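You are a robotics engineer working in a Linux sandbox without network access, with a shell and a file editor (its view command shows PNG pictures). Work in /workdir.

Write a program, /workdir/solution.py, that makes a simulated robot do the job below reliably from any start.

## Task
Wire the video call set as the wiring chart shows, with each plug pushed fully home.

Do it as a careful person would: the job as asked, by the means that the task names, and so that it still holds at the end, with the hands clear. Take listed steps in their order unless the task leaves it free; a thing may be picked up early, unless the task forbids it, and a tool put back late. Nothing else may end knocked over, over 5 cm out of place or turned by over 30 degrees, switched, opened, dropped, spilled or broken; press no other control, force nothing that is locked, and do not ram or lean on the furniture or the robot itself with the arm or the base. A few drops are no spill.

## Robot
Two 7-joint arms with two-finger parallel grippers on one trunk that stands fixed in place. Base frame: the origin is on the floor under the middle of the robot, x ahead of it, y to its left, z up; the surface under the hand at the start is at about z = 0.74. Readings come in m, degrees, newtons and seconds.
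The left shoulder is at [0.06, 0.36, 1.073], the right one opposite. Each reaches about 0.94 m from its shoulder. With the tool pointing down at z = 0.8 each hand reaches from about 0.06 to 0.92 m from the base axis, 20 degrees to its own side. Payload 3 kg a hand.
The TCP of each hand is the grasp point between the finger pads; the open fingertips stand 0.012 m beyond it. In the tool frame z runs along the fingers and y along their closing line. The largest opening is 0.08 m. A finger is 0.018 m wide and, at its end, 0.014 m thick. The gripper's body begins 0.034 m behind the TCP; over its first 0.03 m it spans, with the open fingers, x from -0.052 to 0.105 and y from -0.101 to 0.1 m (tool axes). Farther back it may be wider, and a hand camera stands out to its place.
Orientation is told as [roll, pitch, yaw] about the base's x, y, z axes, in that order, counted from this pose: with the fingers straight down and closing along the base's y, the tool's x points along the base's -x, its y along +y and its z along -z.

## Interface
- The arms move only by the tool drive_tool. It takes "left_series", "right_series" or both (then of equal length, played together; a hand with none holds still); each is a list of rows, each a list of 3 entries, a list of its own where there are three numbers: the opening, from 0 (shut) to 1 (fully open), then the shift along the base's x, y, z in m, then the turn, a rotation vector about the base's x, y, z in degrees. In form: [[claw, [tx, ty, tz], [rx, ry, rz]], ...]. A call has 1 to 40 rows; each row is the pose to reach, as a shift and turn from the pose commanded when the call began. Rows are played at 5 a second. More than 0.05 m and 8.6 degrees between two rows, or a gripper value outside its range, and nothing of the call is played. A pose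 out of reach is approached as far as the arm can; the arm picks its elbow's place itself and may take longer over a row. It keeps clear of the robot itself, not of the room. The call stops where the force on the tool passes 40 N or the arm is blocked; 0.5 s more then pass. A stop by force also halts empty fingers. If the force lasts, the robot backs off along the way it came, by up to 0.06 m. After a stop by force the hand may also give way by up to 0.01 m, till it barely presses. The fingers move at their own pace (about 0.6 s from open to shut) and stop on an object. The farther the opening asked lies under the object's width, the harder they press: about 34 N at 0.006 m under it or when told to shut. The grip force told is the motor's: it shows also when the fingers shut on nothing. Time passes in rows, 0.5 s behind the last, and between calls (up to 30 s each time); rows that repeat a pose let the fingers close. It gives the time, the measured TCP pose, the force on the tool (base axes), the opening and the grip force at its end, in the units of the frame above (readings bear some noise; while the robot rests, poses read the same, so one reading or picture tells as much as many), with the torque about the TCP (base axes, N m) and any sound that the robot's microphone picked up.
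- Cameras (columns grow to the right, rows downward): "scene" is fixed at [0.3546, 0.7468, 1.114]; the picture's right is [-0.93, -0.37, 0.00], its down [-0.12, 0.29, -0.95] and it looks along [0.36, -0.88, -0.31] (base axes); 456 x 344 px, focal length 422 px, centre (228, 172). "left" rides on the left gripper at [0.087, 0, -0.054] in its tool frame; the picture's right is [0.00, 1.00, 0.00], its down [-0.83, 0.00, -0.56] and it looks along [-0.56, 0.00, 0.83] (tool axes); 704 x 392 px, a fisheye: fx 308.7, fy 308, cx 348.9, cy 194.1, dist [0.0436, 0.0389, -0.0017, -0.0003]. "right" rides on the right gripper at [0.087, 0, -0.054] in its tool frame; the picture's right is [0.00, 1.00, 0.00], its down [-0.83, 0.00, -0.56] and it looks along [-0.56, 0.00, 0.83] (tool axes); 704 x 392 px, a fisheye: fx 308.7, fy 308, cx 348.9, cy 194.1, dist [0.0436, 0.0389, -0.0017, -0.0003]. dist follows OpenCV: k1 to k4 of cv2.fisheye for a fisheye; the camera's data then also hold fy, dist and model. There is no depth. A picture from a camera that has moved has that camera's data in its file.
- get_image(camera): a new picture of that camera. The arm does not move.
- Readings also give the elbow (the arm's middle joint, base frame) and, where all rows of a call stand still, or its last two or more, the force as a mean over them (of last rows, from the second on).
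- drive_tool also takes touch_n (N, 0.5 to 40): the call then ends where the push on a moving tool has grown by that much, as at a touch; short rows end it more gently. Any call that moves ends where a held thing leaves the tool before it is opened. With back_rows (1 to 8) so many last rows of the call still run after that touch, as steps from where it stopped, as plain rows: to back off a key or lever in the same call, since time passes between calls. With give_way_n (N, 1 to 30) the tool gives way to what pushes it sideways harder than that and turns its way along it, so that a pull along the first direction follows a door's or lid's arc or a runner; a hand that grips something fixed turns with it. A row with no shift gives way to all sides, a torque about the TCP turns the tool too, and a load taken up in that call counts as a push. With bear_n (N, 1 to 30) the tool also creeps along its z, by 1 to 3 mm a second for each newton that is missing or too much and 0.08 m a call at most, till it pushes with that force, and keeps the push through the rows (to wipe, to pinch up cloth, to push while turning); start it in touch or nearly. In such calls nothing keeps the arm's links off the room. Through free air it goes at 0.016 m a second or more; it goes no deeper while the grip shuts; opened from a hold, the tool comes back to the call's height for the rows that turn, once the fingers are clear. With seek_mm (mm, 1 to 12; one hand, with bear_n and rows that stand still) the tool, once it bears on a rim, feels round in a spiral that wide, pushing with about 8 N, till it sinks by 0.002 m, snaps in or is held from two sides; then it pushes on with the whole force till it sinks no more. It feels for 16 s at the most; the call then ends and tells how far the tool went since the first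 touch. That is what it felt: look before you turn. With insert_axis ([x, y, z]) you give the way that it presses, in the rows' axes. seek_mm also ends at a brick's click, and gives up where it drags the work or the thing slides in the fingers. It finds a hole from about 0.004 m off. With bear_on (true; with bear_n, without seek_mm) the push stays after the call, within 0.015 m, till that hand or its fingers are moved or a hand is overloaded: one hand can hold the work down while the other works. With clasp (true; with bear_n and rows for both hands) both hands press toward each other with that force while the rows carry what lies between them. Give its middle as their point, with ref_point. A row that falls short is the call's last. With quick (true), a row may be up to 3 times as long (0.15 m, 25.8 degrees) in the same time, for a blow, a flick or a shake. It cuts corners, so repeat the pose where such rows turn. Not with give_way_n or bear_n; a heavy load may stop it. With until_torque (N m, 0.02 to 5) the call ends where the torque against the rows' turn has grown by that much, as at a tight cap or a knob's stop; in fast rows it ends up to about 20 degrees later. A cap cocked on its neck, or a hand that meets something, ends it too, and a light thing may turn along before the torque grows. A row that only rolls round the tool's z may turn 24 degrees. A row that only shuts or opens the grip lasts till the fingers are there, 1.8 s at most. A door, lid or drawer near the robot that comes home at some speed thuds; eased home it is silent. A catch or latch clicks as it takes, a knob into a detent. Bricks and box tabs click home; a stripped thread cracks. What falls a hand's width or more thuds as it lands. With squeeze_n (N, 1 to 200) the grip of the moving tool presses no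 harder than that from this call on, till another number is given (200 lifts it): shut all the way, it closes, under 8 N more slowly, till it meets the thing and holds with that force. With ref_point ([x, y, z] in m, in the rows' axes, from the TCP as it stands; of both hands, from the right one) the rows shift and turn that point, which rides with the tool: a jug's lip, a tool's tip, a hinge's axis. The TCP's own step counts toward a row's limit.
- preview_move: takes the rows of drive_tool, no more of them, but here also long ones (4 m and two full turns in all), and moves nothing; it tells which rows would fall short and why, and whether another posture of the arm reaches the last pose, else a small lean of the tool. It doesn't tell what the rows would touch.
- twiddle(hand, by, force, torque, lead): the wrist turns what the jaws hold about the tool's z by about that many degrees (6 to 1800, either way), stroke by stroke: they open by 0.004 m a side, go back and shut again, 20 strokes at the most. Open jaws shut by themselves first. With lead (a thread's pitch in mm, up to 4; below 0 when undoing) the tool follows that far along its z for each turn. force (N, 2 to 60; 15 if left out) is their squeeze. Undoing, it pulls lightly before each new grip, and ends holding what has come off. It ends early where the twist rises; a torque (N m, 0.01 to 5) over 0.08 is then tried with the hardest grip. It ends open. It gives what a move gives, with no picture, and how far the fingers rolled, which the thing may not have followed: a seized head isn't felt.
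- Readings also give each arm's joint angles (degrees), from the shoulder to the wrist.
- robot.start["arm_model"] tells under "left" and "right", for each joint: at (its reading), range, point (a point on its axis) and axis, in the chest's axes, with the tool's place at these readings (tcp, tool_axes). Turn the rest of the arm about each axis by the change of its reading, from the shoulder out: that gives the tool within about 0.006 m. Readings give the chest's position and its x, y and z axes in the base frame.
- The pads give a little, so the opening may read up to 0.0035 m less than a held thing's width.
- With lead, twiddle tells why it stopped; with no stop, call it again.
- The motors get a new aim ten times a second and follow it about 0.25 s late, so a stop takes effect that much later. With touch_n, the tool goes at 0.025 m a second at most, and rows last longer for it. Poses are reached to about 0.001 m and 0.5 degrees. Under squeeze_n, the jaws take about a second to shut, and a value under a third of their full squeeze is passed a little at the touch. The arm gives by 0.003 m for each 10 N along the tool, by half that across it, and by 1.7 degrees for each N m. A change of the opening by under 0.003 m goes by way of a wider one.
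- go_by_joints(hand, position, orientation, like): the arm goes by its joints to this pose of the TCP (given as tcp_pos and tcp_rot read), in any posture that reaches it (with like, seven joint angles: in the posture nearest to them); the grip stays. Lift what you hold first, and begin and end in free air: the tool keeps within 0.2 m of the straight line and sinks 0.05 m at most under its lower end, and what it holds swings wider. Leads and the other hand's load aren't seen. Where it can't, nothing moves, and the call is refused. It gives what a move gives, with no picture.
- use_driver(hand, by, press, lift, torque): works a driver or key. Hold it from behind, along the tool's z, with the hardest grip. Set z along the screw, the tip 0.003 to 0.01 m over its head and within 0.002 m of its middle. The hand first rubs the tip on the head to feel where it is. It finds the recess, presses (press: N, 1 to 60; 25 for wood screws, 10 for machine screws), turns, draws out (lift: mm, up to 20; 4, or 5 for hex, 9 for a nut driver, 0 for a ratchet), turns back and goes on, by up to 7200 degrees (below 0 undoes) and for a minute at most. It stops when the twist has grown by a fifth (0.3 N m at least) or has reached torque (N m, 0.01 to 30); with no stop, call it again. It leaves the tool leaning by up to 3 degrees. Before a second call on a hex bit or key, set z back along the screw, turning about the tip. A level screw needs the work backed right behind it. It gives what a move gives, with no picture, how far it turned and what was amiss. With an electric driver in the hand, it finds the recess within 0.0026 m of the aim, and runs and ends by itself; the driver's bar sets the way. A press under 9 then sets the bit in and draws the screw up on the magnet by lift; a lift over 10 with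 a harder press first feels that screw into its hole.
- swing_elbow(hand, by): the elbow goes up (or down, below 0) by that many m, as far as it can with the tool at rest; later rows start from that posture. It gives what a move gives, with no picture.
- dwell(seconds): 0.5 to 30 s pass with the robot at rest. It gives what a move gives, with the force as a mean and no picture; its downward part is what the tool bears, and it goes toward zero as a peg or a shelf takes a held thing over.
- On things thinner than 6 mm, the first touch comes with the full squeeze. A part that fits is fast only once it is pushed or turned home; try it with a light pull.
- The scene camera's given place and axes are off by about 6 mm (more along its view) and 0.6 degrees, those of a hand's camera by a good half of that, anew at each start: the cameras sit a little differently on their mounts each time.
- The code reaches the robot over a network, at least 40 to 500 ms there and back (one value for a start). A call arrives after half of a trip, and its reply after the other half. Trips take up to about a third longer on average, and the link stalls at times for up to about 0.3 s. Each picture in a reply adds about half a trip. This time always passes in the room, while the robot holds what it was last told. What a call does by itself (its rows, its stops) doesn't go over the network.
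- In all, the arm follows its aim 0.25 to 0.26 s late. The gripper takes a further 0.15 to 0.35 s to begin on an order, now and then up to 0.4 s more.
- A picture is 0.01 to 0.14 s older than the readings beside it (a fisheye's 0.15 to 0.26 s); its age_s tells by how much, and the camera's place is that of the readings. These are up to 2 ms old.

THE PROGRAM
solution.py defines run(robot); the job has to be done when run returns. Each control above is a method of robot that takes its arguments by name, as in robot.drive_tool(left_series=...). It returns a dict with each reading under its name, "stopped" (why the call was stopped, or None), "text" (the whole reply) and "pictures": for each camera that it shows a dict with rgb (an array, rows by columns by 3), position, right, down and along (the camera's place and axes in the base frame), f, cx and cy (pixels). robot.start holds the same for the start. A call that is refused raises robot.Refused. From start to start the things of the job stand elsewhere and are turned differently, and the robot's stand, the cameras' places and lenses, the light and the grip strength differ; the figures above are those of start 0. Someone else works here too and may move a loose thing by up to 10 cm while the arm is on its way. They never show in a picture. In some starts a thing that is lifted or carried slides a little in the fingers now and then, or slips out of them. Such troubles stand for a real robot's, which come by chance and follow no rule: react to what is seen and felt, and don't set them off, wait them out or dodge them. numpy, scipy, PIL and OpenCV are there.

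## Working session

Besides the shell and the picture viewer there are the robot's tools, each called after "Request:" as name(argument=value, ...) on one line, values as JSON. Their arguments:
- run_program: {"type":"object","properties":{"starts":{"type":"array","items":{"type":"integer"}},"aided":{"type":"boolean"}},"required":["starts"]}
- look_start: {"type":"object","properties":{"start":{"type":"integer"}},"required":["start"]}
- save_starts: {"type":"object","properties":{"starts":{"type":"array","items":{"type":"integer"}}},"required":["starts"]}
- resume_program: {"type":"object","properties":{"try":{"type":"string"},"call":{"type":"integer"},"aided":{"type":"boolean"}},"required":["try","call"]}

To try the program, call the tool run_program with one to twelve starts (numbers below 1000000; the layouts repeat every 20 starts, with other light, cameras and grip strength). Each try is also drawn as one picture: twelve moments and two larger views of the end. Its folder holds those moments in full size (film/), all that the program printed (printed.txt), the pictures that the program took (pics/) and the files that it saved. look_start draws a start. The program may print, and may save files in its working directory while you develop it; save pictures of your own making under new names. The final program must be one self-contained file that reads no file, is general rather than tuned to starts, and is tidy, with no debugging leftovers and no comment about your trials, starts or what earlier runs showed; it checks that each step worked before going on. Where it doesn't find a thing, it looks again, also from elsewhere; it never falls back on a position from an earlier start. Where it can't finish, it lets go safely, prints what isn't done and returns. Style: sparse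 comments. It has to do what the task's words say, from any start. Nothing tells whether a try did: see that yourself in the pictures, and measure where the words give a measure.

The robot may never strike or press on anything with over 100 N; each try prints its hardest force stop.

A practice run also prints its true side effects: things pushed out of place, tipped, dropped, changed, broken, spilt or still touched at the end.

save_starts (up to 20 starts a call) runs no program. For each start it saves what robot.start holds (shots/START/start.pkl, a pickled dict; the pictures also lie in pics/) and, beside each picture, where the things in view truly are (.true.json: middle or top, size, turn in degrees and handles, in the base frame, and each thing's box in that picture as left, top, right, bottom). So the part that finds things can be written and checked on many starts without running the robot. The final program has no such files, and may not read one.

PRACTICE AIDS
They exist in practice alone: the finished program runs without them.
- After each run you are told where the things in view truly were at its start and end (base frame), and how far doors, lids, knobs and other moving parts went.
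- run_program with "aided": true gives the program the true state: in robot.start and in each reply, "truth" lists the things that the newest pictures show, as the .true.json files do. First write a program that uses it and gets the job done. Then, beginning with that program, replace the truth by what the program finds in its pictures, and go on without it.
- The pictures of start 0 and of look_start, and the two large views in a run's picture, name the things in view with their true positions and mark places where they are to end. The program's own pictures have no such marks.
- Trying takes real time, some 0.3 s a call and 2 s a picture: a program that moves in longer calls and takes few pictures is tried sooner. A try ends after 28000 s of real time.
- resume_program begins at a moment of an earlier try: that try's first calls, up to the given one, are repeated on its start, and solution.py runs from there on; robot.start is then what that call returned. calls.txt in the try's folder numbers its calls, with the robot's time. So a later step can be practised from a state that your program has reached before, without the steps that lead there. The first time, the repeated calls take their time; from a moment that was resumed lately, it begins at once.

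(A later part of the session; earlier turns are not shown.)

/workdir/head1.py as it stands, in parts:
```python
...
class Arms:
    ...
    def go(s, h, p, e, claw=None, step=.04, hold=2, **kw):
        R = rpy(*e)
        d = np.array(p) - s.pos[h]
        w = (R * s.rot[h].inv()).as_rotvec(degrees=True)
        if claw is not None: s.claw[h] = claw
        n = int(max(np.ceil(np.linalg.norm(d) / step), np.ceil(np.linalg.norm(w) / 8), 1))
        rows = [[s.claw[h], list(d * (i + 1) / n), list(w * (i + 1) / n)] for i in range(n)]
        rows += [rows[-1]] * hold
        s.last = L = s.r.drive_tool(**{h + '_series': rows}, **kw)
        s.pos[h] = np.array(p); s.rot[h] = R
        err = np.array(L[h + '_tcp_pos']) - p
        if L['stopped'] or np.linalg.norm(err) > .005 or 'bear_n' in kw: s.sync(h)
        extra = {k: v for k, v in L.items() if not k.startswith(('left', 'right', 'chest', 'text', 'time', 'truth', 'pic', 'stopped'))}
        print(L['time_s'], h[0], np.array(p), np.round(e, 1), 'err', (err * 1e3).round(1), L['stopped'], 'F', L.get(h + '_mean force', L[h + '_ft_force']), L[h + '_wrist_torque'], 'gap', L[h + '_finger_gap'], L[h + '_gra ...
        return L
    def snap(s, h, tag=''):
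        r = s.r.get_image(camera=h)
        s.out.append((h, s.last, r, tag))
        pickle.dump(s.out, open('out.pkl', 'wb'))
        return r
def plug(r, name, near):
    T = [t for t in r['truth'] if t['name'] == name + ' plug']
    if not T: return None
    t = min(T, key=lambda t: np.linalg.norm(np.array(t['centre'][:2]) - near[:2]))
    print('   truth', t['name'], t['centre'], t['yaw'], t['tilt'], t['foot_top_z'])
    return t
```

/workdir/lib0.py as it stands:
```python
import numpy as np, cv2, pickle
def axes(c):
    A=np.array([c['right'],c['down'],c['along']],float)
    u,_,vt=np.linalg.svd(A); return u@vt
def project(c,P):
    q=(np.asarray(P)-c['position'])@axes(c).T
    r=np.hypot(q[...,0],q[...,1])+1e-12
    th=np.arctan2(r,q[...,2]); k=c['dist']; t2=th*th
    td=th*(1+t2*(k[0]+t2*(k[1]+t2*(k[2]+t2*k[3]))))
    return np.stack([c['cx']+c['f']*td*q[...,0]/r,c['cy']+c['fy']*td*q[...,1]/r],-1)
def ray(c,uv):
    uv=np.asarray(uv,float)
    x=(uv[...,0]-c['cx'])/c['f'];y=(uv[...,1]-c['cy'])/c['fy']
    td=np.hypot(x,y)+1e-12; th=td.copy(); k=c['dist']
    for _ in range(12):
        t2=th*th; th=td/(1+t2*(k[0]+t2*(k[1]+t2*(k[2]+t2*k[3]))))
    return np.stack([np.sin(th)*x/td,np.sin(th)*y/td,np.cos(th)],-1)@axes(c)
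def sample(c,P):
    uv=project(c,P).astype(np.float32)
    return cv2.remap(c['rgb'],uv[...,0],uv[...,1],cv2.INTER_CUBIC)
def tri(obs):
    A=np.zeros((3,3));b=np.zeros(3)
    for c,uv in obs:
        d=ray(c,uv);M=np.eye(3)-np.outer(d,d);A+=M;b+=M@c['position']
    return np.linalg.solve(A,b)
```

View /workdir/v/a.png

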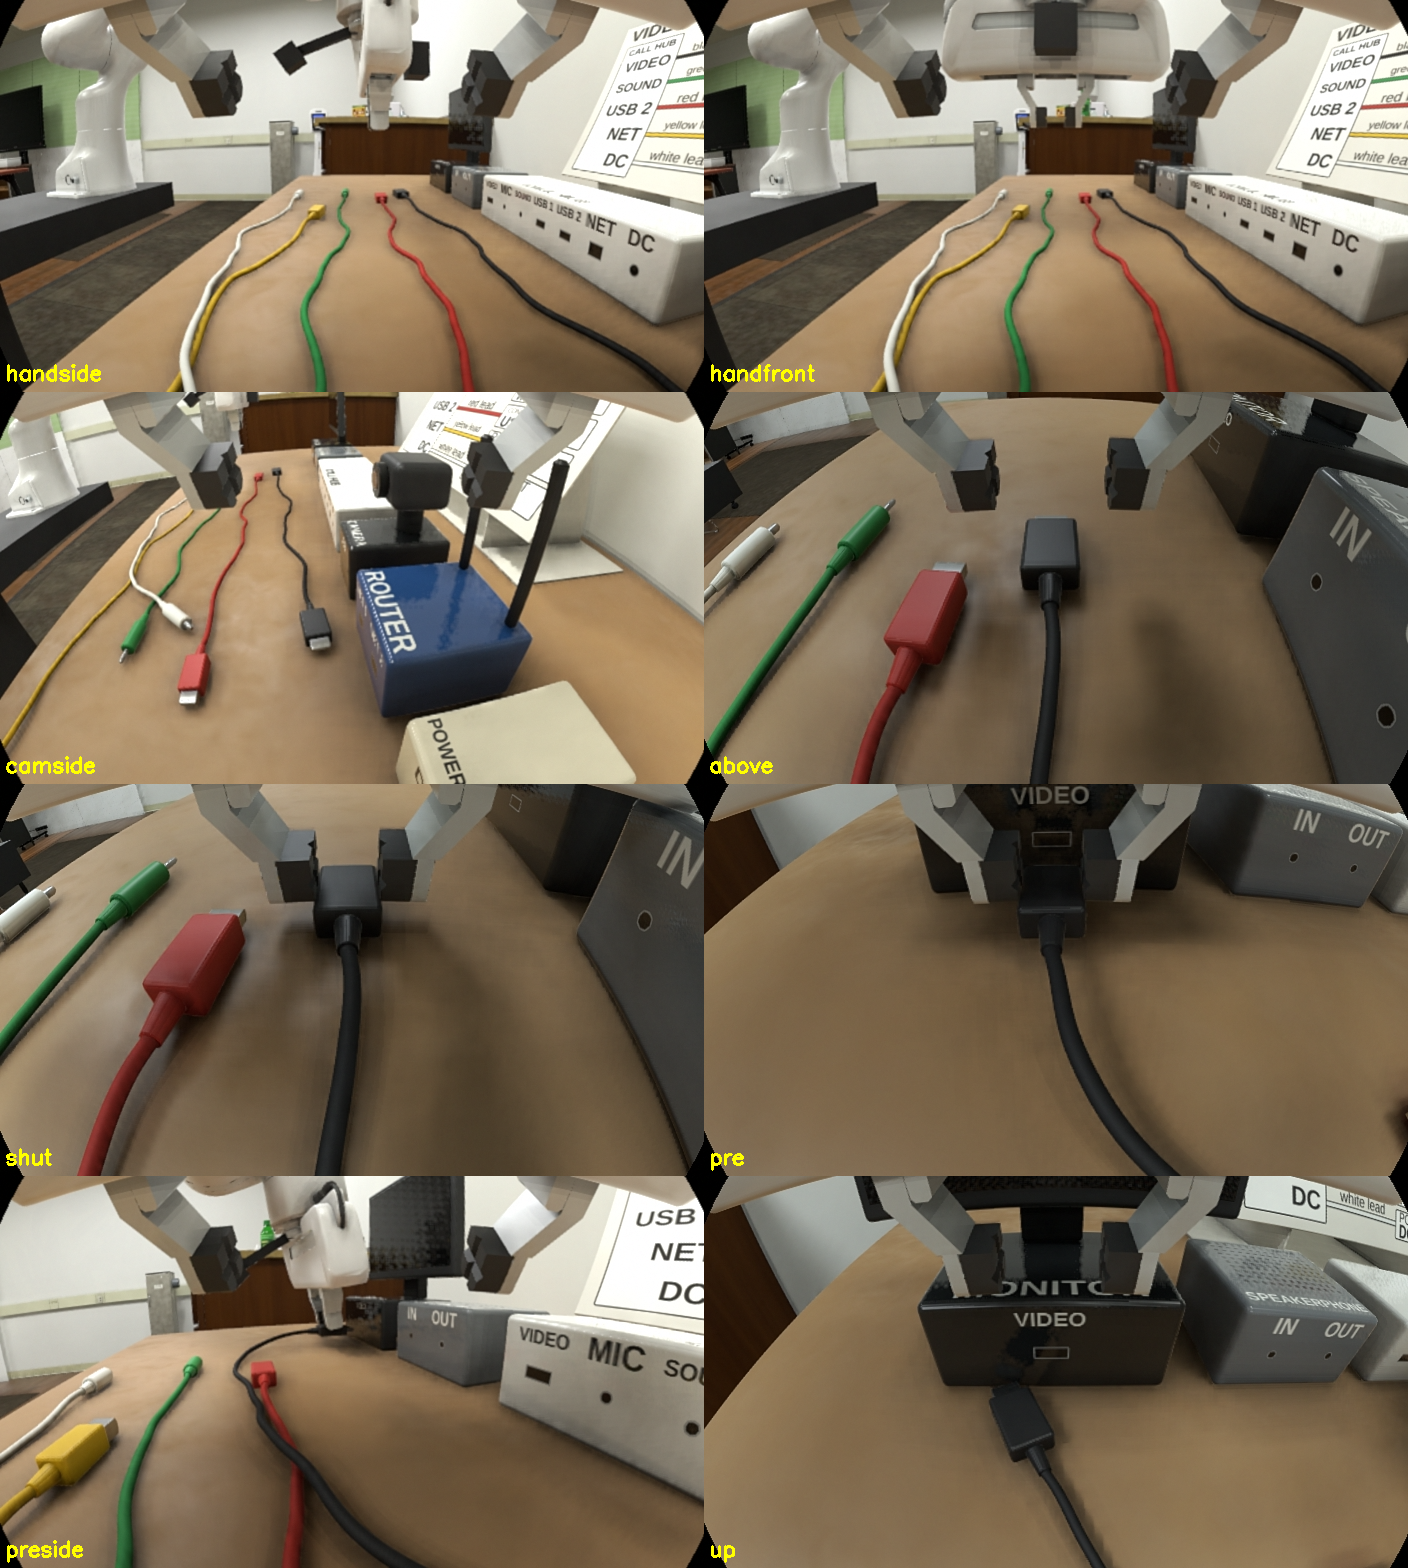

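```bash
cd /workdir; head -15 runs/004_start0/printed.txt | tail -10 | cut -c1-330; cat >> lib0.py <<'EOF'
from scipy.spatial.transform import Rotation as Rot
def truecam(h,l,r,E):
    c=dict(r['pictures'][h]); e=E[h]
    R=Rot.from_euler('xyz',l[h+'_tcp_rot'],degrees=True).as_matrix()@np.diag([-1,1,-1.])
    A=np.array([[0,1,0],[-.8268,0,-.5625],[-.5625,0,.8268]])@R.T
    c['position']=np.array(l[h+'_tcp_pos'])+R@[.087,0,-.054]+e[:3]@A
    c['right'],c['down'],c['along']=Rot.from_rotvec(e[3:6]).as_matrix()@A
    return c
def plane(c,o,u,v,nu,nv,res,grid=None):
    A,B=np.meshgrid(np.arange(-nu,nu+1)*res,np.arange(-nv,nv+1)*res)
    im=sample(c,np.array(o)+A[...,None]*np.array(u)+B[...,None]*np.array(v))
    if grid:
        for a in range(nu%grid,2*nu+1,grid):
            for b in range(nv%grid,2*nv+1,grid): cv2.circle(im,(a,b),2 if (a,b)==(nu,nv) else 1,(0,255,255),-1)
    return im
EOF
cat > t5.py <<'EOF'
from lib0 import *
E,P=pickle.load(open('runs/003_start0/cal.pkl','rb'))
o=pickle.load(open('runs/004_start0/out.pkl','rb'))
C={t:truecam(h,l,r,E) for h,l,r,t in o}; L={t:l for h,l,r,t in o}; Rr={t:r for h,l,r,t in o}
rows=[]
for n in ('black','red','green','yellow','white'):
    ims=[]
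    for v in ('top','side'):
        t=max([t for t in Rr[n+v]['truth'] if t['name']==n+' plug'],key=lambda t:t['centre'][1])
        a=np.radians(t['yaw']+90); u=np.array([np.cos(a),np.sin(a),0]); w=np.array([np.sin(a),-np.cos(a),0])
        if v=='top':
            for dz in (.002,.006): ims.append(plane(C[n+v],np.array(t['centre'])+[0,0,dz*(n not in ('green','white'))],u,w,280,110,.000125,40))
        else: ims.append(plane(C[n+v],np.array(t['centre']),u,[-.4,0,-.92],280,110,.000125,40))
    rows.append(np.hstack(ims))
cv2.imwrite('v/a.png',np.vstack(rows)[...,::-1])
a=plane(C['handside'],np.array(L['handside']['left_tcp_pos'])+[-.02,0,.03],[1,0,0],[0,0,-1],400,240,.00025,40)
b=plane(C['handfront'],np.array(L['handfront']['left_tcp_pos'])+[0,-.009,.03],[1,0,0],[0,0,-1],420,240,.00025,40)
c=plane(C['camside'],[.7977,-.185,.82],[1,0,0],[0,0,-1],400,240,.00025,40)
d=plane(C['preside'],[.7977,.27,.84],[1,0,0],[0,0,-1],420,240,.00025,40)
cv2.imwrite('v/b.png',np.vstack([np.hstack([a,b]),np.hstack([c,d])])[...,::-1])
EOF
python3 t5.py
```

```text
3.2 l [0.755 0.274 0.766] [ 0 34  0] err [-34.4 -14.4  53.1] stopped in row 7 (left hand): the arm was blocked (hand on something outside); the commanded pose is now the measured one F [0.5, -0.3, 0.1] [0.01, -0.02, 0.0] gap 0.0798 0.0 {'the left wrist leant on something, up to 46 N': '', 'hardest press of base, trunk or arm so 
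6.0 l [0.713 0.274 0.771] [  0 -15   0] err [-0.4 -0.3  0.5] None F [0.5, 0.26, 0.08] [0.02, 0.01, 0.0] gap 0.0798 0.1 {'hardest press of base, trunk or arm so far': '46 N', 'stops so far': 1}
8.7 l [0.718 0.238 0.766] [ 0 34  0] err [-0.6  5.3  2.7] stopped in row 8 (left hand): the arm was blocked; the commanded pose is now the measured one F [-0.5, -0.4, 0.9] [0.02, 0.01, -0.01] gap 0.0798 0.0 {'the left wrist leant on something, up to 182 N': '', 'hardest press of base, trunk or arm so far': '46 N', 'stops so far'
11.4 l [0.676 0.238 0.771] [  0 -15   0] err [-0.5 -0.3 -0.6] None F [0.0, 0.58, 0.27] [0.03, 0.01, 0.01] gap 0.0798 0.0 {'the left wrist leant on something, up to 13 N': '', 'hardest press of base, trunk or arm so far': '46 N', 'stops so far': 2}
14.5 l [0.661 0.286 0.766] [ 0 34  0] err [-0.7  0.2 -0.5] None F [-0.06, -0.03, 0.18] [-0.02, -0.01, 0.05] gap 0.0798 0.0 {'hardest press of base, trunk or arm so far': '46 N', 'stops so far': 2}
17.5 l [0.619 0.286 0.771] [  0 -15   0] err [-0.3 -0.1 -1.6] None F [-0.1, -0.06, 0.14] [0.03, 0.01, 0.04] gap 0.0798 0.1 {'hardest press of base, trunk or arm so far': '46 N', 'stops so far': 2}
20.4 l [0.628 0.143 0.766] [ 0 34  0] err [-1.  -0.4 -2.7] None F [-0.32, -0.04, 0.34] [0.0, 0.0, 0.0] gap 0.0798 0.2 {'hardest press of base, trunk or arm so far': '46 N', 'stops so far': 2}
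23.4 l [0.586 0.143 0.771] [  0 -15   0] err [-0.8 -0.3 -1.3] None F [0.3, 0.24, 0.2] [-0.03, 0.01, 0.01] gap 0.0798 0.1 {'hardest press of base, trunk or arm so far': '46 N', 'stops so far': 2}
26.5 l [0.584 0.266 0.766] [ 0 34  0] err [ 0.3 -1.1 -1.4] None F [-0.2, 0.3, 0.28] [0.02, 0.03, 0.0] gap 0.0798 0.1 {'hardest press of base, trunk or arm so far': '46 N', 'stops so far': 2}
29.6 l [0.542 0.266 0.771] [  0 -15   0] err [ 0.1 -0.8 -1.6] None F [0.22, 0.13, 0.2] [-0.02, 0.0, 0.0] gap 0.0798 0.0 {'hardest press of base, trunk or arm so far': '46 N', 'stops so far': 2}
```

View /workdir/v/a.png

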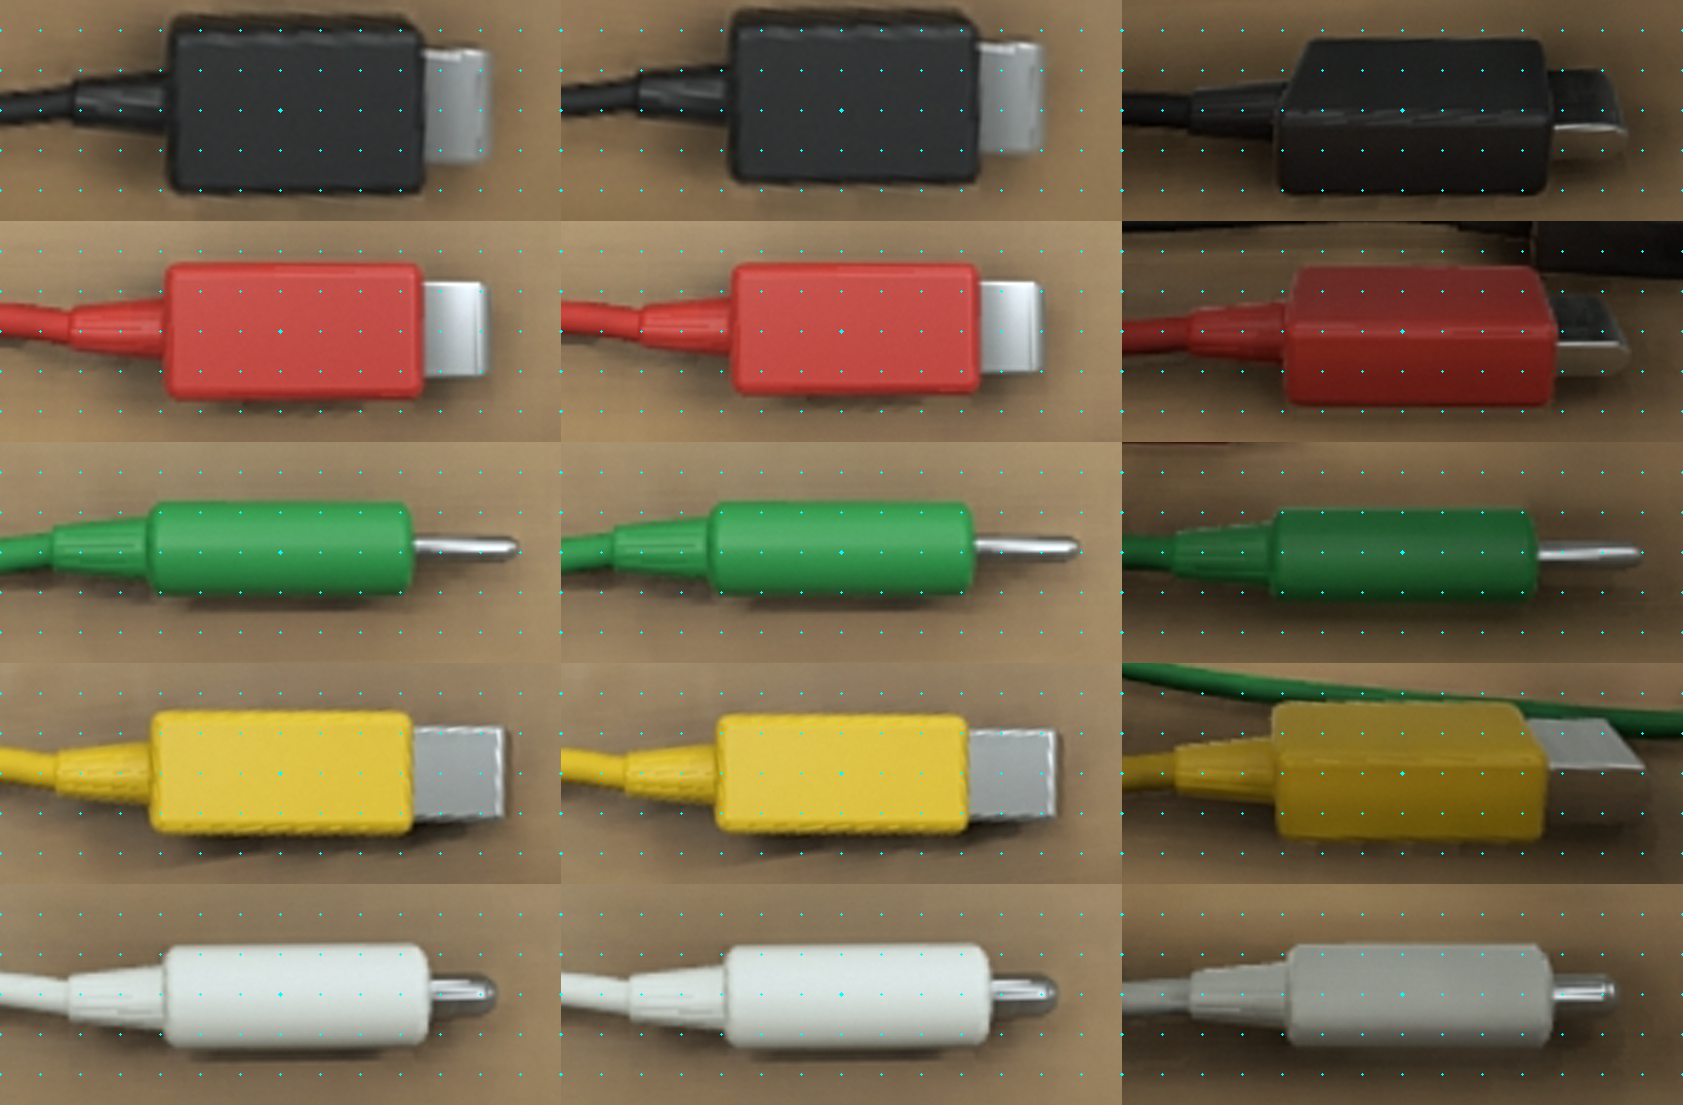

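View /workdir/v/b.png

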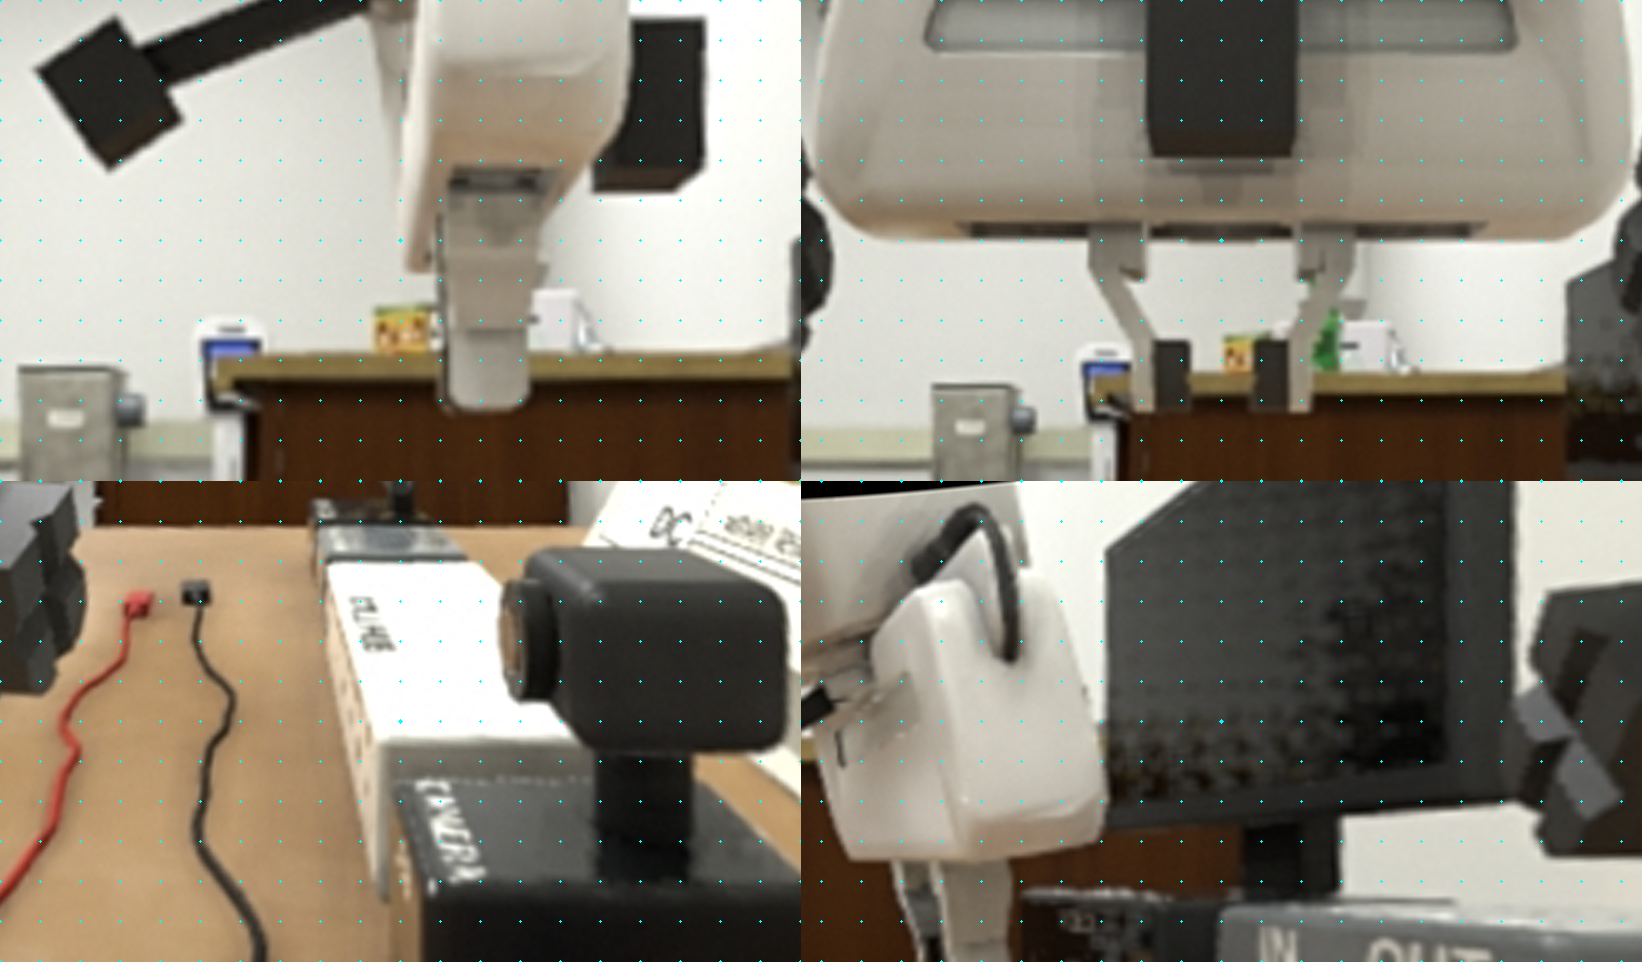

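```bash
cd /workdir
sed -i "s/'pic', 'stopped'))}/'pic', 'stopped', 'hardest', 'stops'))}/; s/L\['stopped'\], 'F'/(L['stopped'] or '')[:90], 'F'/" head1.py
cat head1.py > solution.py; cat >> solution.py <<'EOF'
def run(robot):
    a = Arms(robot)
    T = {n: plug(robot.start, n, np.array([.6, .3])) for n in ('black', 'red', 'green', 'yellow', 'white')}
    a.go('right', [.5, -.45, 1], [0, 0, 0])
    for n, tip, w, sy in (('red', .009, .017, -.036), ('black', .009, .021, .357), ('green', .014, .012, .239), ('yellow', .013, .015, -.072), ('white', .010, .013, -.108)):
        print('=====', n)
        t = T[n]; c = np.array(t['centre']); yaw = t['yaw'] + 90; pit = -12
        a.go('left', c + [0, 0, .07], [0, pit, yaw], claw=(w + .008) / .08)
        t = plug(a.snap('left', n + 'above'), n, c); c = np.array(t['centre']); yaw = t['yaw'] + 90
        u = np.array([np.cos(np.radians(yaw)), np.sin(np.radians(yaw)), 0])
        g = c + u * (.022 - tip / 2 - .019); g[2] = .755
        a.go('left', g + [0, 0, .015], [0, pit, yaw])
        a.go('left', g, [0, pit, yaw], touch_n=5); a.snap('left', n + 'down')
        a.go('left', a.pos['left'], [0, pit, yaw], claw=0, hold=5); t = plug(a.snap('left', n + 'shut'), n, c)
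        dz = a.last['left_tcp_pos'][2] - .74 - t['size'][1] / 2
        a.go('left', g + [0, 0, .04], [0, pit, yaw]); plug(a.snap('left', n + 'lift'), n, c)
        s = np.array([.7977, .0082 + sy, .766])
        pre = s + [-.019 - tip, 0, dz]
        a.go('left', pre + [-.06, 0, .025], [0, pit, 0]); plug(a.snap('left', n + 'turned'), n, s)
        a.go('left', pre + [-.012, 0, .0], [0, pit, 0]); plug(a.snap('left', n + 'pre'), n, s)
        off = np.zeros(3)
        for i in range(5):
            L = a.go('left', pre + off + [-.002, 0, 0], [0, pit, 0])
            e = np.array(L['left_tcp_pos']) - pre; e[0] = 0
            if np.abs(e).max() < .0003: break
            off -= .6 * e
        print('   off', e * 1e3)
        for i in range(0, 24, 2):
            L = a.go('left', pre + off + [i * .001, 0, 0], [0, pit, 0], hold=3); a.pos['left'] = pre + off + [i * .001, 0, 0]
            print('       at', (np.array(L['left_tcp_pos']) - pre) * 1e3, end=''); plug(a.last, n, s)
            if L['left_mean force'][0] < -18: break
        plug(a.snap('left', n + 'in'), n, s)
        a.go('left', np.array(L['left_tcp_pos']), [0, pit, 0])
        a.go('left', a.pos['left'], [0, pit, 0], claw=(w + .006) / .08, hold=5); plug(a.last, n, s)
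        a.go('left', a.pos['left'] + [-.01, 0, .06], [0, pit, 0]); plug(a.snap('left', n + 'up'), n, s)
EOF
```

```text
(no output)
```

Request:
run_program(starts=[0], aided=true)

```text
start 0: the program crashed; ended at 170 s after 118 calls; force stops 0; side effects: av yellow lead a is still touched; picture: runs/005_start0/film.png
truly, at the start (base frame, m): black lead middle [0.739, 0.013, 0.743]; black plug middle [0.766, -0.246, 0.746], turned -174.0 degrees; black plug middle [0.713, 0.274, 0.746], turned 6.0 degrees; green lead middle [0.614, 0.022, 0.743]; green plug middle [0.609, -0.242, 0.746], turned 178.0 degrees; green plug middle [0.619, 0.286, 0.746], turned -1.0 degrees; red lead middle [0.677, -0.024, 0.743]; red plug middle [0.676, 0.238, 0.746], turned 0.0 degrees; red plug middle [0.677, -0.285, 0.746], turned -180.0 degrees; yellow lead middle [0.553, -0.117, 0.743]; yellow plug middle [0.586, 0.143, 0.746], turned -8.0 degrees; yellow plug middle [0.533, -0.38, 0.746], turned 177.0 degrees; white lead middle [0.547, 0.009, 0.744]; white plug middle [0.542, 0.266, 0.746], turned -1.0 degrees; white plug middle [0.643, -0.218, 0.747], turned -132.0 degrees
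truly, at the end (base frame, m): black lead middle [0.677, 0.181, 0.747]; black plug middle [0.72, -0.066, 0.746], turned -158.0 degrees; black plug middle [0.78, 0.365, 0.766], turned -90.0 degrees; green lead middle [0.657, 0.05, 0.748]; green plug middle [0.609, -0.209, 0.746], turned 176.0 degrees; green plug middle [0.783, 0.247, 0.766], turned -90.0 degrees; red lead middle [0.657, -0.149, 0.748]; red plug middle [0.78, -0.028, 0.766], turned -90.0 degrees; red plug middle [0.696, -0.383, 0.746], turned -173.0 degrees; yellow lead middle [0.59, -0.196, 0.748]; yellow plug middle [0.781, -0.064, 0.766], turned -90.0 degrees; yellow plug middle [0.529, -0.435, 0.746], turned -177.0 degrees; white lead middle [0.544, 0.017, 0.744]; white plug middle [0.543, 0.27, 0.747], turned -7.0 degrees; white plug middle [0.641, -0.216, 0.747], turned -142.0 degrees; wiring chart middle [1.063, -0.008, 0.896], turned -90.0 degrees
    at [0.3 0.4 0.4]   truth yellow plug [0.769, -0.063, 0.767] -89.0 90 [0.76, 0.773]
157.8 l [ 0.7677 -0.0636  0.7758] [  0 -12   0] err [ 0.3 -0.1 -0.8]  F [-0.08, -0.34, -0.69] [0.02, 0.04, 0.02] gap 0.0142 34.3 
       at [ 2.3  0.1 -0.2]   truth yellow plug [0.771, -0.064, 0.766] -89.0 90 [0.76, 0.773]
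159.4 l [ 0.7697 -0.0636  0.7758] [  0 -12   0] err [-0.4 -0.3 -0.6]  F [-2.26, -0.71, -2.12] [0.0, 0.09, -0.01] gap 0.0142 33.9 
       at [ 3.6 -0.1 -0. ]   truth yellow plug [0.773, -0.064, 0.766] -89.0 90 [0.76, 0.773]
160.9 l [ 0.7717 -0.0636  0.7758] [  0 -12   0] err [-1.1 -0.6 -0.7]  F [-3.77, 0.21, -1.1] [0.01, 0.04, 0.02] gap 0.0142 33.7 
       at [ 4.9 -0.4 -0.1]   truth yellow plug [0.774, -0.064, 0.766] -89.0 90 [0.76, 0.773]
162.5 l [ 0.7737 -0.0636  0.7758] [  0 -12   0] err [-0.8 -0.4 -0.9]  F [-2.67, -0.36, -2.38] [0.02, 0.11, -0.03] gap 0.0142 34.1 
       at [ 7.2 -0.2 -0.3]   truth yellow plug [0.776, -0.064, 0.766] -90.0 90 [0.759, 0.773]
164.1 l [ 0.7757 -0.0636  0.7758] [  0 -12   0] err [-1.4 -0.8 -0.6]  F [-7.07, 0.48, -1.19] [0.04, 0.11, 0.01] gap 0.0142 34.1 
       at [ 8.6 -0.6 -0. ]   truth yellow plug [0.777, -0.064, 0.766] -89.0 90 [0.759, 0.773]
165.7 l [ 0.7777 -0.0636  0.7758] [  0 -12   0] err [-3.1 -0.8 -0.5]  F [-9.52, 0.04, -0.7] [-0.01, 0.09, -0.02] gap 0.0142 33.8 
       at [ 8.9 -0.6  0.1]   truth yellow plug [0.778, -0.064, 0.766] -90.0 90 [0.759, 0.773]
167.2 l [ 0.7797 -0.0636  0.7758] [  0 -12   0] err [-2.7 -0.8 -0.6]  F [-8.9, 0.91, -0.62] [0.04, 0.06, 0.01] gap 0.0142 33.9 
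       at [11.3 -0.6 -0. ]   truth yellow plug [0.78, -0.064, 0.766] -89.0 90 [0.759, 0.773]
168.8 l [ 0.7817 -0.0636  0.7758] [  0 -12   0] err [-3.9 -0.6 -0.7]  F [-8.06, -1.68, -1.68] [0.0, 0.11, -0.01] gap 0.0142 34.1 {'heard': 'snap'}
       at [12.1 -0.4 -0.1]   truth yellow plug [0.781, -0.064, 0.766] -90.0 90 [0.759, 0.773]
169.7 l [ 0.7837 -0.0636  0.7758] [  0 -12   0] err [-5.9 -0.6 -0.7]  F [-8.5, -2.9, -0.4] [-0.03, 0.1, -0.04] gap 0.0142 33.9 
       at [12.1 -0.4 -0.1]   truth yellow plug [0.781, -0.064, 0.766] -90.0 90 [0.759, 0.773]
Traceback (most recent call last):
  File "solution.py", line 72, in run
    if L['left_mean force'][0] < -18: break
       ~^^^^^^^^^^^^^^^^^^^
KeyError: 'left_mean force'
```

```bash
cd /workdir; python3 - <<'EOF'
import re
L=open('runs/005_start0/printed.txt').read().split('\n')[6:]
for i,l in enumerate(L):
    if l.startswith('       at'): print(l.replace('truth','').replace('plug','').strip().rsplit('[',1)[0], L[i-1][L[i-1].index(' F '):L[i-1].index('gap')])
    elif l.startswith(('===','   off')) or 'stopped' in l or '{' in l: print(l)
    elif l.startswith('   truth'): print(l[9:].rsplit('[',1)[0],re.sub(r' F .*gap',' gap',L[i-1])[:90])
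EOF
```

```text
===== red
red plug [0.676, 0.238, 0.746] 0.0 90  5.8 l [0.676 0.238 0.816] [  0. -12.  90.] err [-1.3  0.7 -0.6]  gap 0.0253 0.1 
red plug [0.675, 0.238, 0.746] 1.0 91  12.5 l [0.676  0.2365 0.755 ] [  0. -12.  90.] err [-0.8  1.6  0. ]  gap 0.0164 33.9 
red plug [0.675, 0.237, 0.786] 1.0 91  14.5 l [0.676  0.2365 0.795 ] [  0. -12.  90.] err [-0.9  0.6 -0.6]  gap 0.0164 34.2 
red plug [0.71, -0.027, 0.791] -89.0 91  18.5 l [ 0.7097 -0.0278  0.8   ] [  0 -12   0] err [ 0.6  0.4 -0.7]  gap 0.0164 34.2 
red plug [0.758, -0.027, 0.765] -89.0 91  20.4 l [ 0.7577 -0.0278  0.775 ] [  0 -12   0] err [ 0.3  0.9 -1.4]  gap 0.0164 34.0 
   off [0.  0.  0.3]
at [-0.1  0.   0.3]    red  [0.769, -0.028, 0.766] -89.0 91   F [0.17, 0.07, -0.27] [0.01, -0.01, 0.0] 
at [ 1.9 -0.2 -0.4]    red  [0.771, -0.028, 0.766] -89.0 90   F [-0.26, -0.1, -0.35] [0.01, 0.0, 0.0] 
at [ 3.  -0.7 -0.2]    red  [0.772, -0.028, 0.766] -89.0 90   F [-1.4, 0.44, -2.13] [0.02, 0.1, 0.03] 
at [ 4.5 -0.8 -0.3]    red  [0.774, -0.029, 0.766] -89.0 90   F [-5.0, 0.02, -2.66] [-0.02, 0.14, -0.01] 
at [ 5.8 -0.5 -0.2]    red  [0.775, -0.029, 0.766] -89.0 90   F [-7.16, 2.04, -1.47] [0.02, 0.08, 0.06] 
at [ 6.8 -0.7 -0.1]    red  [0.776, -0.029, 0.766] -89.0 90   F [-10.91, 2.46, -0.59] [-0.03, 0.09, 0.06] 
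34.6 l [ 0.7817 -0.0284  0.7755] [  0 -12   0] err [-1.8 -0.  -0.8]  F [-9.7, 3.28, 0.07] [0.04, 0.06, 0.08] gap 0.0163 34.1 {'heard': 'snap'}
at [10.2 -0.6 -0.3]    red  [0.78, -0.029, 0.766] -89.0 90   F [-9.7, 3.28, 0.07] [0.04, 0.06, 0.08] 
at [11.  -0.6 -0.3]    red  [0.78, -0.029, 0.766] -89.0 90   F [-12.45, 3.76, 1.24] [0.07, 0.07, 0.04] 
at [11.  -0.6 -0.2]    red  [0.78, -0.028, 0.766] -89.0 90   F [-15.79, 4.06, 0.76] [0.03, 0.1, 0.01] 
at [11.1 -0.5 -0.3]    red  [0.781, -0.028, 0.766] -90.0 90   F [-23.94, 7.15, 2.62] [0.04, 0.18, 0.04] 
red plug [0.781, -0.028, 0.766] -90.0 90         at [11.1 -0.5 -0.3]   truth red plug [0.781, -0.028, 0.766] -90.0 90 [0.76, 0.772]
red plug [0.78, -0.028, 0.766] -90.0 91  43.5 l [ 0.7808 -0.0283  0.7747] [  0 -12   0] err [-0.1  0.2 -0.2]  gap 0.0234 0.0 
red plug [0.78, -0.028, 0.766] -90.0 91  45.1 l [ 0.7708 -0.0283  0.8347] [  0 -12   0] err [ 0.4  0.7 -1.6]  gap 0.0234 0.0 
===== black
black plug [0.713, 0.274, 0.746] 6.0 90  49.1 l [0.713 0.274 0.816] [  0. -12.  96.] err [-0.3  1.3  0.2]  gap 0.0289 0.1 
52.6 l [0.7132 0.2725 0.755 ] [  0. -12.  96.] err [0.3 0.3 7. ] stopped in row 2 (left hand): the force on the tool changed by as much as was asked; the c F [-0.1, -0.5, -0.6] [0.0, 0.01, -0.01] gap 0.0289 0.0 
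black plug [0.713, 0.274, 0.746] 7.0 90  55.0 l [0.7135 0.2728 0.762 ] [  0. -12.  96.] err [-0.2 -0.4  1.1]  gap 0.0197 34.2 
black plug [0.713, 0.273, 0.779] 7.0 90  56.9 l [0.7132 0.2725 0.795 ] [  0. -12.  96.] err [ 0.2 -1.1  1. ]  gap 0.0197 33.9 
black plug [0.711, 0.364, 0.791] -89.0 91  60.8 l [0.7097 0.3652 0.8081] [  0 -12   0] err [-0.2 -0.8 -0.1]  gap 0.0197 33.7 
black plug [0.759, 0.366, 0.766] -89.0 91  62.8 l [0.7577 0.3652 0.7831] [  0 -12   0] err [-1.3  0.6 -0.7]  gap 0.0197 33.7 
   off [ 0.  -0.5  0.5]
at [-0.9 -0.1  0.2]    black  [0.771, 0.365, 0.767] -90.0 91   F [-0.03, 0.0, -0.27] [-0.02, 0.01, 0.03] 
at [0.8 0.7 0. ]    black  [0.772, 0.366, 0.766] -90.0 89   F [-1.19, -0.44, -2.22] [0.0, 0.08, -0.03] 
at [2.6 0.  0. ]    black  [0.774, 0.365, 0.766] -90.0 89   F [-4.48, -0.08, -1.23] [0.02, 0.08, 0.03] 
at [ 3.7 -0.1  0.2]    black  [0.775, 0.365, 0.767] -90.0 89   F [-7.39, -0.21, 0.29] [-0.02, 0.13, 0.02] 
at [ 5.1 -0.1  0.1]    black  [0.776, 0.365, 0.767] -90.0 89   F [-10.69, -1.13, 1.6] [-0.01, 0.14, -0.01] 
at [ 7.  -0.1  0.1]    black  [0.778, 0.365, 0.767] -90.0 89   F [-9.39, -0.77, 1.08] [-0.03, 0.09, -0.01] 
81.2 l [0.7817 0.3656 0.783 ] [  0 -12   0] err [-3.2 -0.3  0.2]  F [-9.06, -1.33, 0.66] [-0.03, 0.14, 0.0] gap 0.0197 34.0 {'heard': 'snap'}
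at [8.8 0.1 0.1]    black  [0.78, 0.365, 0.766] -90.0 89   F [-9.06, -1.33, 0.66] [-0.03, 0.14, 0.0] 
at [9.3 0.1 0.2]    black  [0.78, 0.365, 0.767] -90.0 89   F [-14.72, -1.09, 2.72] [-0.04, 0.13, -0.05] 
at [9.6 0.  0.1]    black  [0.78, 0.365, 0.766] -90.0 89   F [-19.95, -2.49, 3.29] [-0.06, 0.2, 0.0] 
black plug [0.78, 0.365, 0.766] -90.0 89         at [9.6 0.  0.1]   truth black plug [0.78, 0.365, 0.766] -90.0 89 [0.76, 0.773]
black plug [0.78, 0.365, 0.766] -90.0 90  88.3 l [0.7793 0.3652 0.7832] [  0 -12   0] err [-1.  -0.2  0.5]  gap 0.0268 0.1 
black plug [0.78, 0.365, 0.766] -90.0 90  89.9 l [0.7693 0.3652 0.8432] [  0 -12   0] err [-0.3  1.   0.2]  gap 0.0268 0.1 
===== green
green plug [0.619, 0.286, 0.746] -1.0 90  93.9 l [0.619 0.286 0.816] [  0. -12.  89.] err [ 0.2 -0.7  0.4]  gap 0.0195 0.1 
green plug [0.619, 0.286, 0.746] -1.0 90  100.7 l [0.6189 0.282  0.755 ] [  0. -12.  89.] err [0.4 0.7 0.6]  gap 0.0105 34.0 
green plug [0.619, 0.286, 0.785] -1.0 90  102.7 l [0.6189 0.282  0.795 ] [  0. -12.  89.] err [ 0.1 -0.2 -0.8]  gap 0.0105 33.9 
green plug [0.709, 0.247, 0.792] -89.0 90  106.7 l [0.7047 0.2472 0.8006] [  0 -12   0] err [ 0.6 -0.6  0.6]  gap 0.0105 33.7 
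green plug [0.757, 0.247, 0.765] -89.0 90  108.7 l [0.7527 0.2472 0.7756] [  0 -12   0] err [-0.1  0.2 -0.7]  gap 0.0105 34.2 
   off [ 0.  -0.1  0.1]
at [ 0.8 -0.1 -0.1]    green  [0.769, 0.247, 0.766] -90.0 90   F [-0.2, -0.07, -0.1] [0.0, 0.01, 0.04] 
at [2.3 0.3 0.1]    green  [0.771, 0.247, 0.766] -90.0 90   F [-0.34, -0.9, -0.34] [-0.03, 0.01, 0.0] 
at [ 4.2 -0.3  0.1]    green  [0.773, 0.247, 0.766] -90.0 90   F [-2.23, -0.92, -2.45] [-0.03, 0.14, 0.0] 
at [ 5.5 -0.2  0.1]    green  [0.774, 0.247, 0.766] -90.0 90   F [-3.49, -1.61, -1.13] [0.03, 0.06, -0.04] 
at [ 6.8 -0.2 -0. ]    green  [0.775, 0.247, 0.766] -90.0 90   F [-2.27, -1.6, -1.49] [-0.04, 0.04, -0.02] 
at [ 8.5 -0.4 -0.1]    green  [0.777, 0.247, 0.766] -90.0 90   F [-4.82, -1.39, -0.84] [-0.01, 0.06, -0.04] 
at [ 9.5 -0.3  0.2]    green  [0.778, 0.247, 0.766] -90.0 90   F [-8.08, -0.68, -0.92] [0.0, 0.07, 0.03] 
at [10.3 -0.4  0.2]    green  [0.779, 0.247, 0.766] -90.0 90   F [-10.92, -0.58, 1.13] [-0.01, 0.06, -0.03] 
124.7 l [0.7807 0.2472 0.7756] [  0 -12   0] err [-3.  -0.3  0.1]  F [-9.05, 0.45, 0.85] [-0.01, 0.04, 0.02] gap 0.0105 33.7 {'heard': 'snap'}
at [13.  -0.3  0.1]    green  [0.781, 0.247, 0.766] -90.0 90   F [-9.05, 0.45, 0.85] [-0.01, 0.04, 0.02] 
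at [14.5 -0.4  0.1]    green  [0.783, 0.247, 0.766] -90.0 90   F [-12.54, -0.12, 1.7] [0.0, 0.05, -0.01] 
at [14.5 -0.4  0.1]    green  [0.783, 0.247, 0.766] -90.0 90   F [-18.23, -0.08, 3.07] [-0.03, 0.04, 0.0] 
green plug [0.783, 0.247, 0.766] -90.0 90         at [14.5 -0.4  0.1]   truth green plug [0.783, 0.247, 0.766] -90.0 90 [0.76, 0.772]
green plug [0.783, 0.247, 0.766] -90.0 90  132.0 l [0.7792 0.2468 0.7757] [  0 -12   0] err [-0.9 -0.3 -0.1]  gap 0.0176 0.0 
green plug [0.783, 0.247, 0.766] -90.0 90  133.6 l [0.7692 0.2468 0.8357] [  0 -12   0] err [-1.5  0.8  0.8]  gap 0.0176 0.0 
===== yellow
yellow plug [0.586, 0.143, 0.746] -8.0 90  137.4 l [0.586 0.143 0.816] [  0. -12.  82.] err [-0.1 -0.5  0.1]  gap 0.0227 0.0 
yellow plug [0.586, 0.143, 0.747] -8.0 90  143.8 l [0.5855 0.1395 0.755 ] [  0. -12.  82.] err [-0.4  0.7  0.7]  gap 0.0142 34.2 
yellow plug [0.585, 0.143, 0.786] -8.0 90  145.8 l [0.5855 0.1395 0.795 ] [  0. -12.  82.] err [-0.7  0.5  0. ]  gap 0.0142 33.9 
yellow plug [0.708, -0.062, 0.793] -89.0 90  149.6 l [ 0.7057 -0.0638  0.8002] [  0 -12   0] err [-0.6  1.6  1.7]  gap 0.0142 34.2 
yellow plug [0.757, -0.064, 0.766] -89.0 90  151.6 l [ 0.7537 -0.0638  0.7752] [  0 -12   0] err [ 0.2 -0.4 -0.5]  gap 0.0142 34.0 
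   off [ 0.   0.1 -0. ]
at [0.3 0.4 0.4]    yellow  [0.769, -0.063, 0.767] -89.0 90   F [0.09, 0.05, -0.15] [-0.03, -0.01, 0.0] 
at [ 2.3  0.1 -0.2]    yellow  [0.771, -0.064, 0.766] -89.0 90   F [-0.08, -0.34, -0.69] [0.02, 0.04, 0.02] 
at [ 3.6 -0.1 -0. ]    yellow  [0.773, -0.064, 0.766] -89.0 90   F [-2.26, -0.71, -2.12] [0.0, 0.09, -0.01] 
at [ 4.9 -0.4 -0.1]    yellow  [0.774, -0.064, 0.766] -89.0 90   F [-3.77, 0.21, -1.1] [0.01, 0.04, 0.02] 
at [ 7.2 -0.2 -0.3]    yellow  [0.776, -0.064, 0.766] -90.0 90   F [-2.67, -0.36, -2.38] [0.02, 0.11, -0.03] 
at [ 8.6 -0.6 -0. ]    yellow  [0.777, -0.064, 0.766] -89.0 90   F [-7.07, 0.48, -1.19] [0.04, 0.11, 0.01] 
at [ 8.9 -0.6  0.1]    yellow  [0.778, -0.064, 0.766] -90.0 90   F [-9.52, 0.04, -0.7] [-0.01, 0.09, -0.02] 
at [11.3 -0.6 -0. ]    yellow  [0.78, -0.064, 0.766] -89.0 90   F [-8.9, 0.91, -0.62] [0.04, 0.06, 0.01] 
168.8 l [ 0.7817 -0.0636  0.7758] [  0 -12   0] err [-3.9 -0.6 -0.7]  F [-8.06, -1.68, -1.68] [0.0, 0.11, -0.01] gap 0.0142 34.1 {'heard': 'snap'}
at [12.1 -0.4 -0.1]    yellow  [0.781, -0.064, 0.766] -90.0 90   F [-8.06, -1.68, -1.68] [0.0, 0.11, -0.01] 
at [12.1 -0.4 -0.1]    yellow  [0.781, -0.064, 0.766] -90.0 90   F [-8.5, -2.9, -0.4] [-0.03, 0.1, -0.04] 
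```

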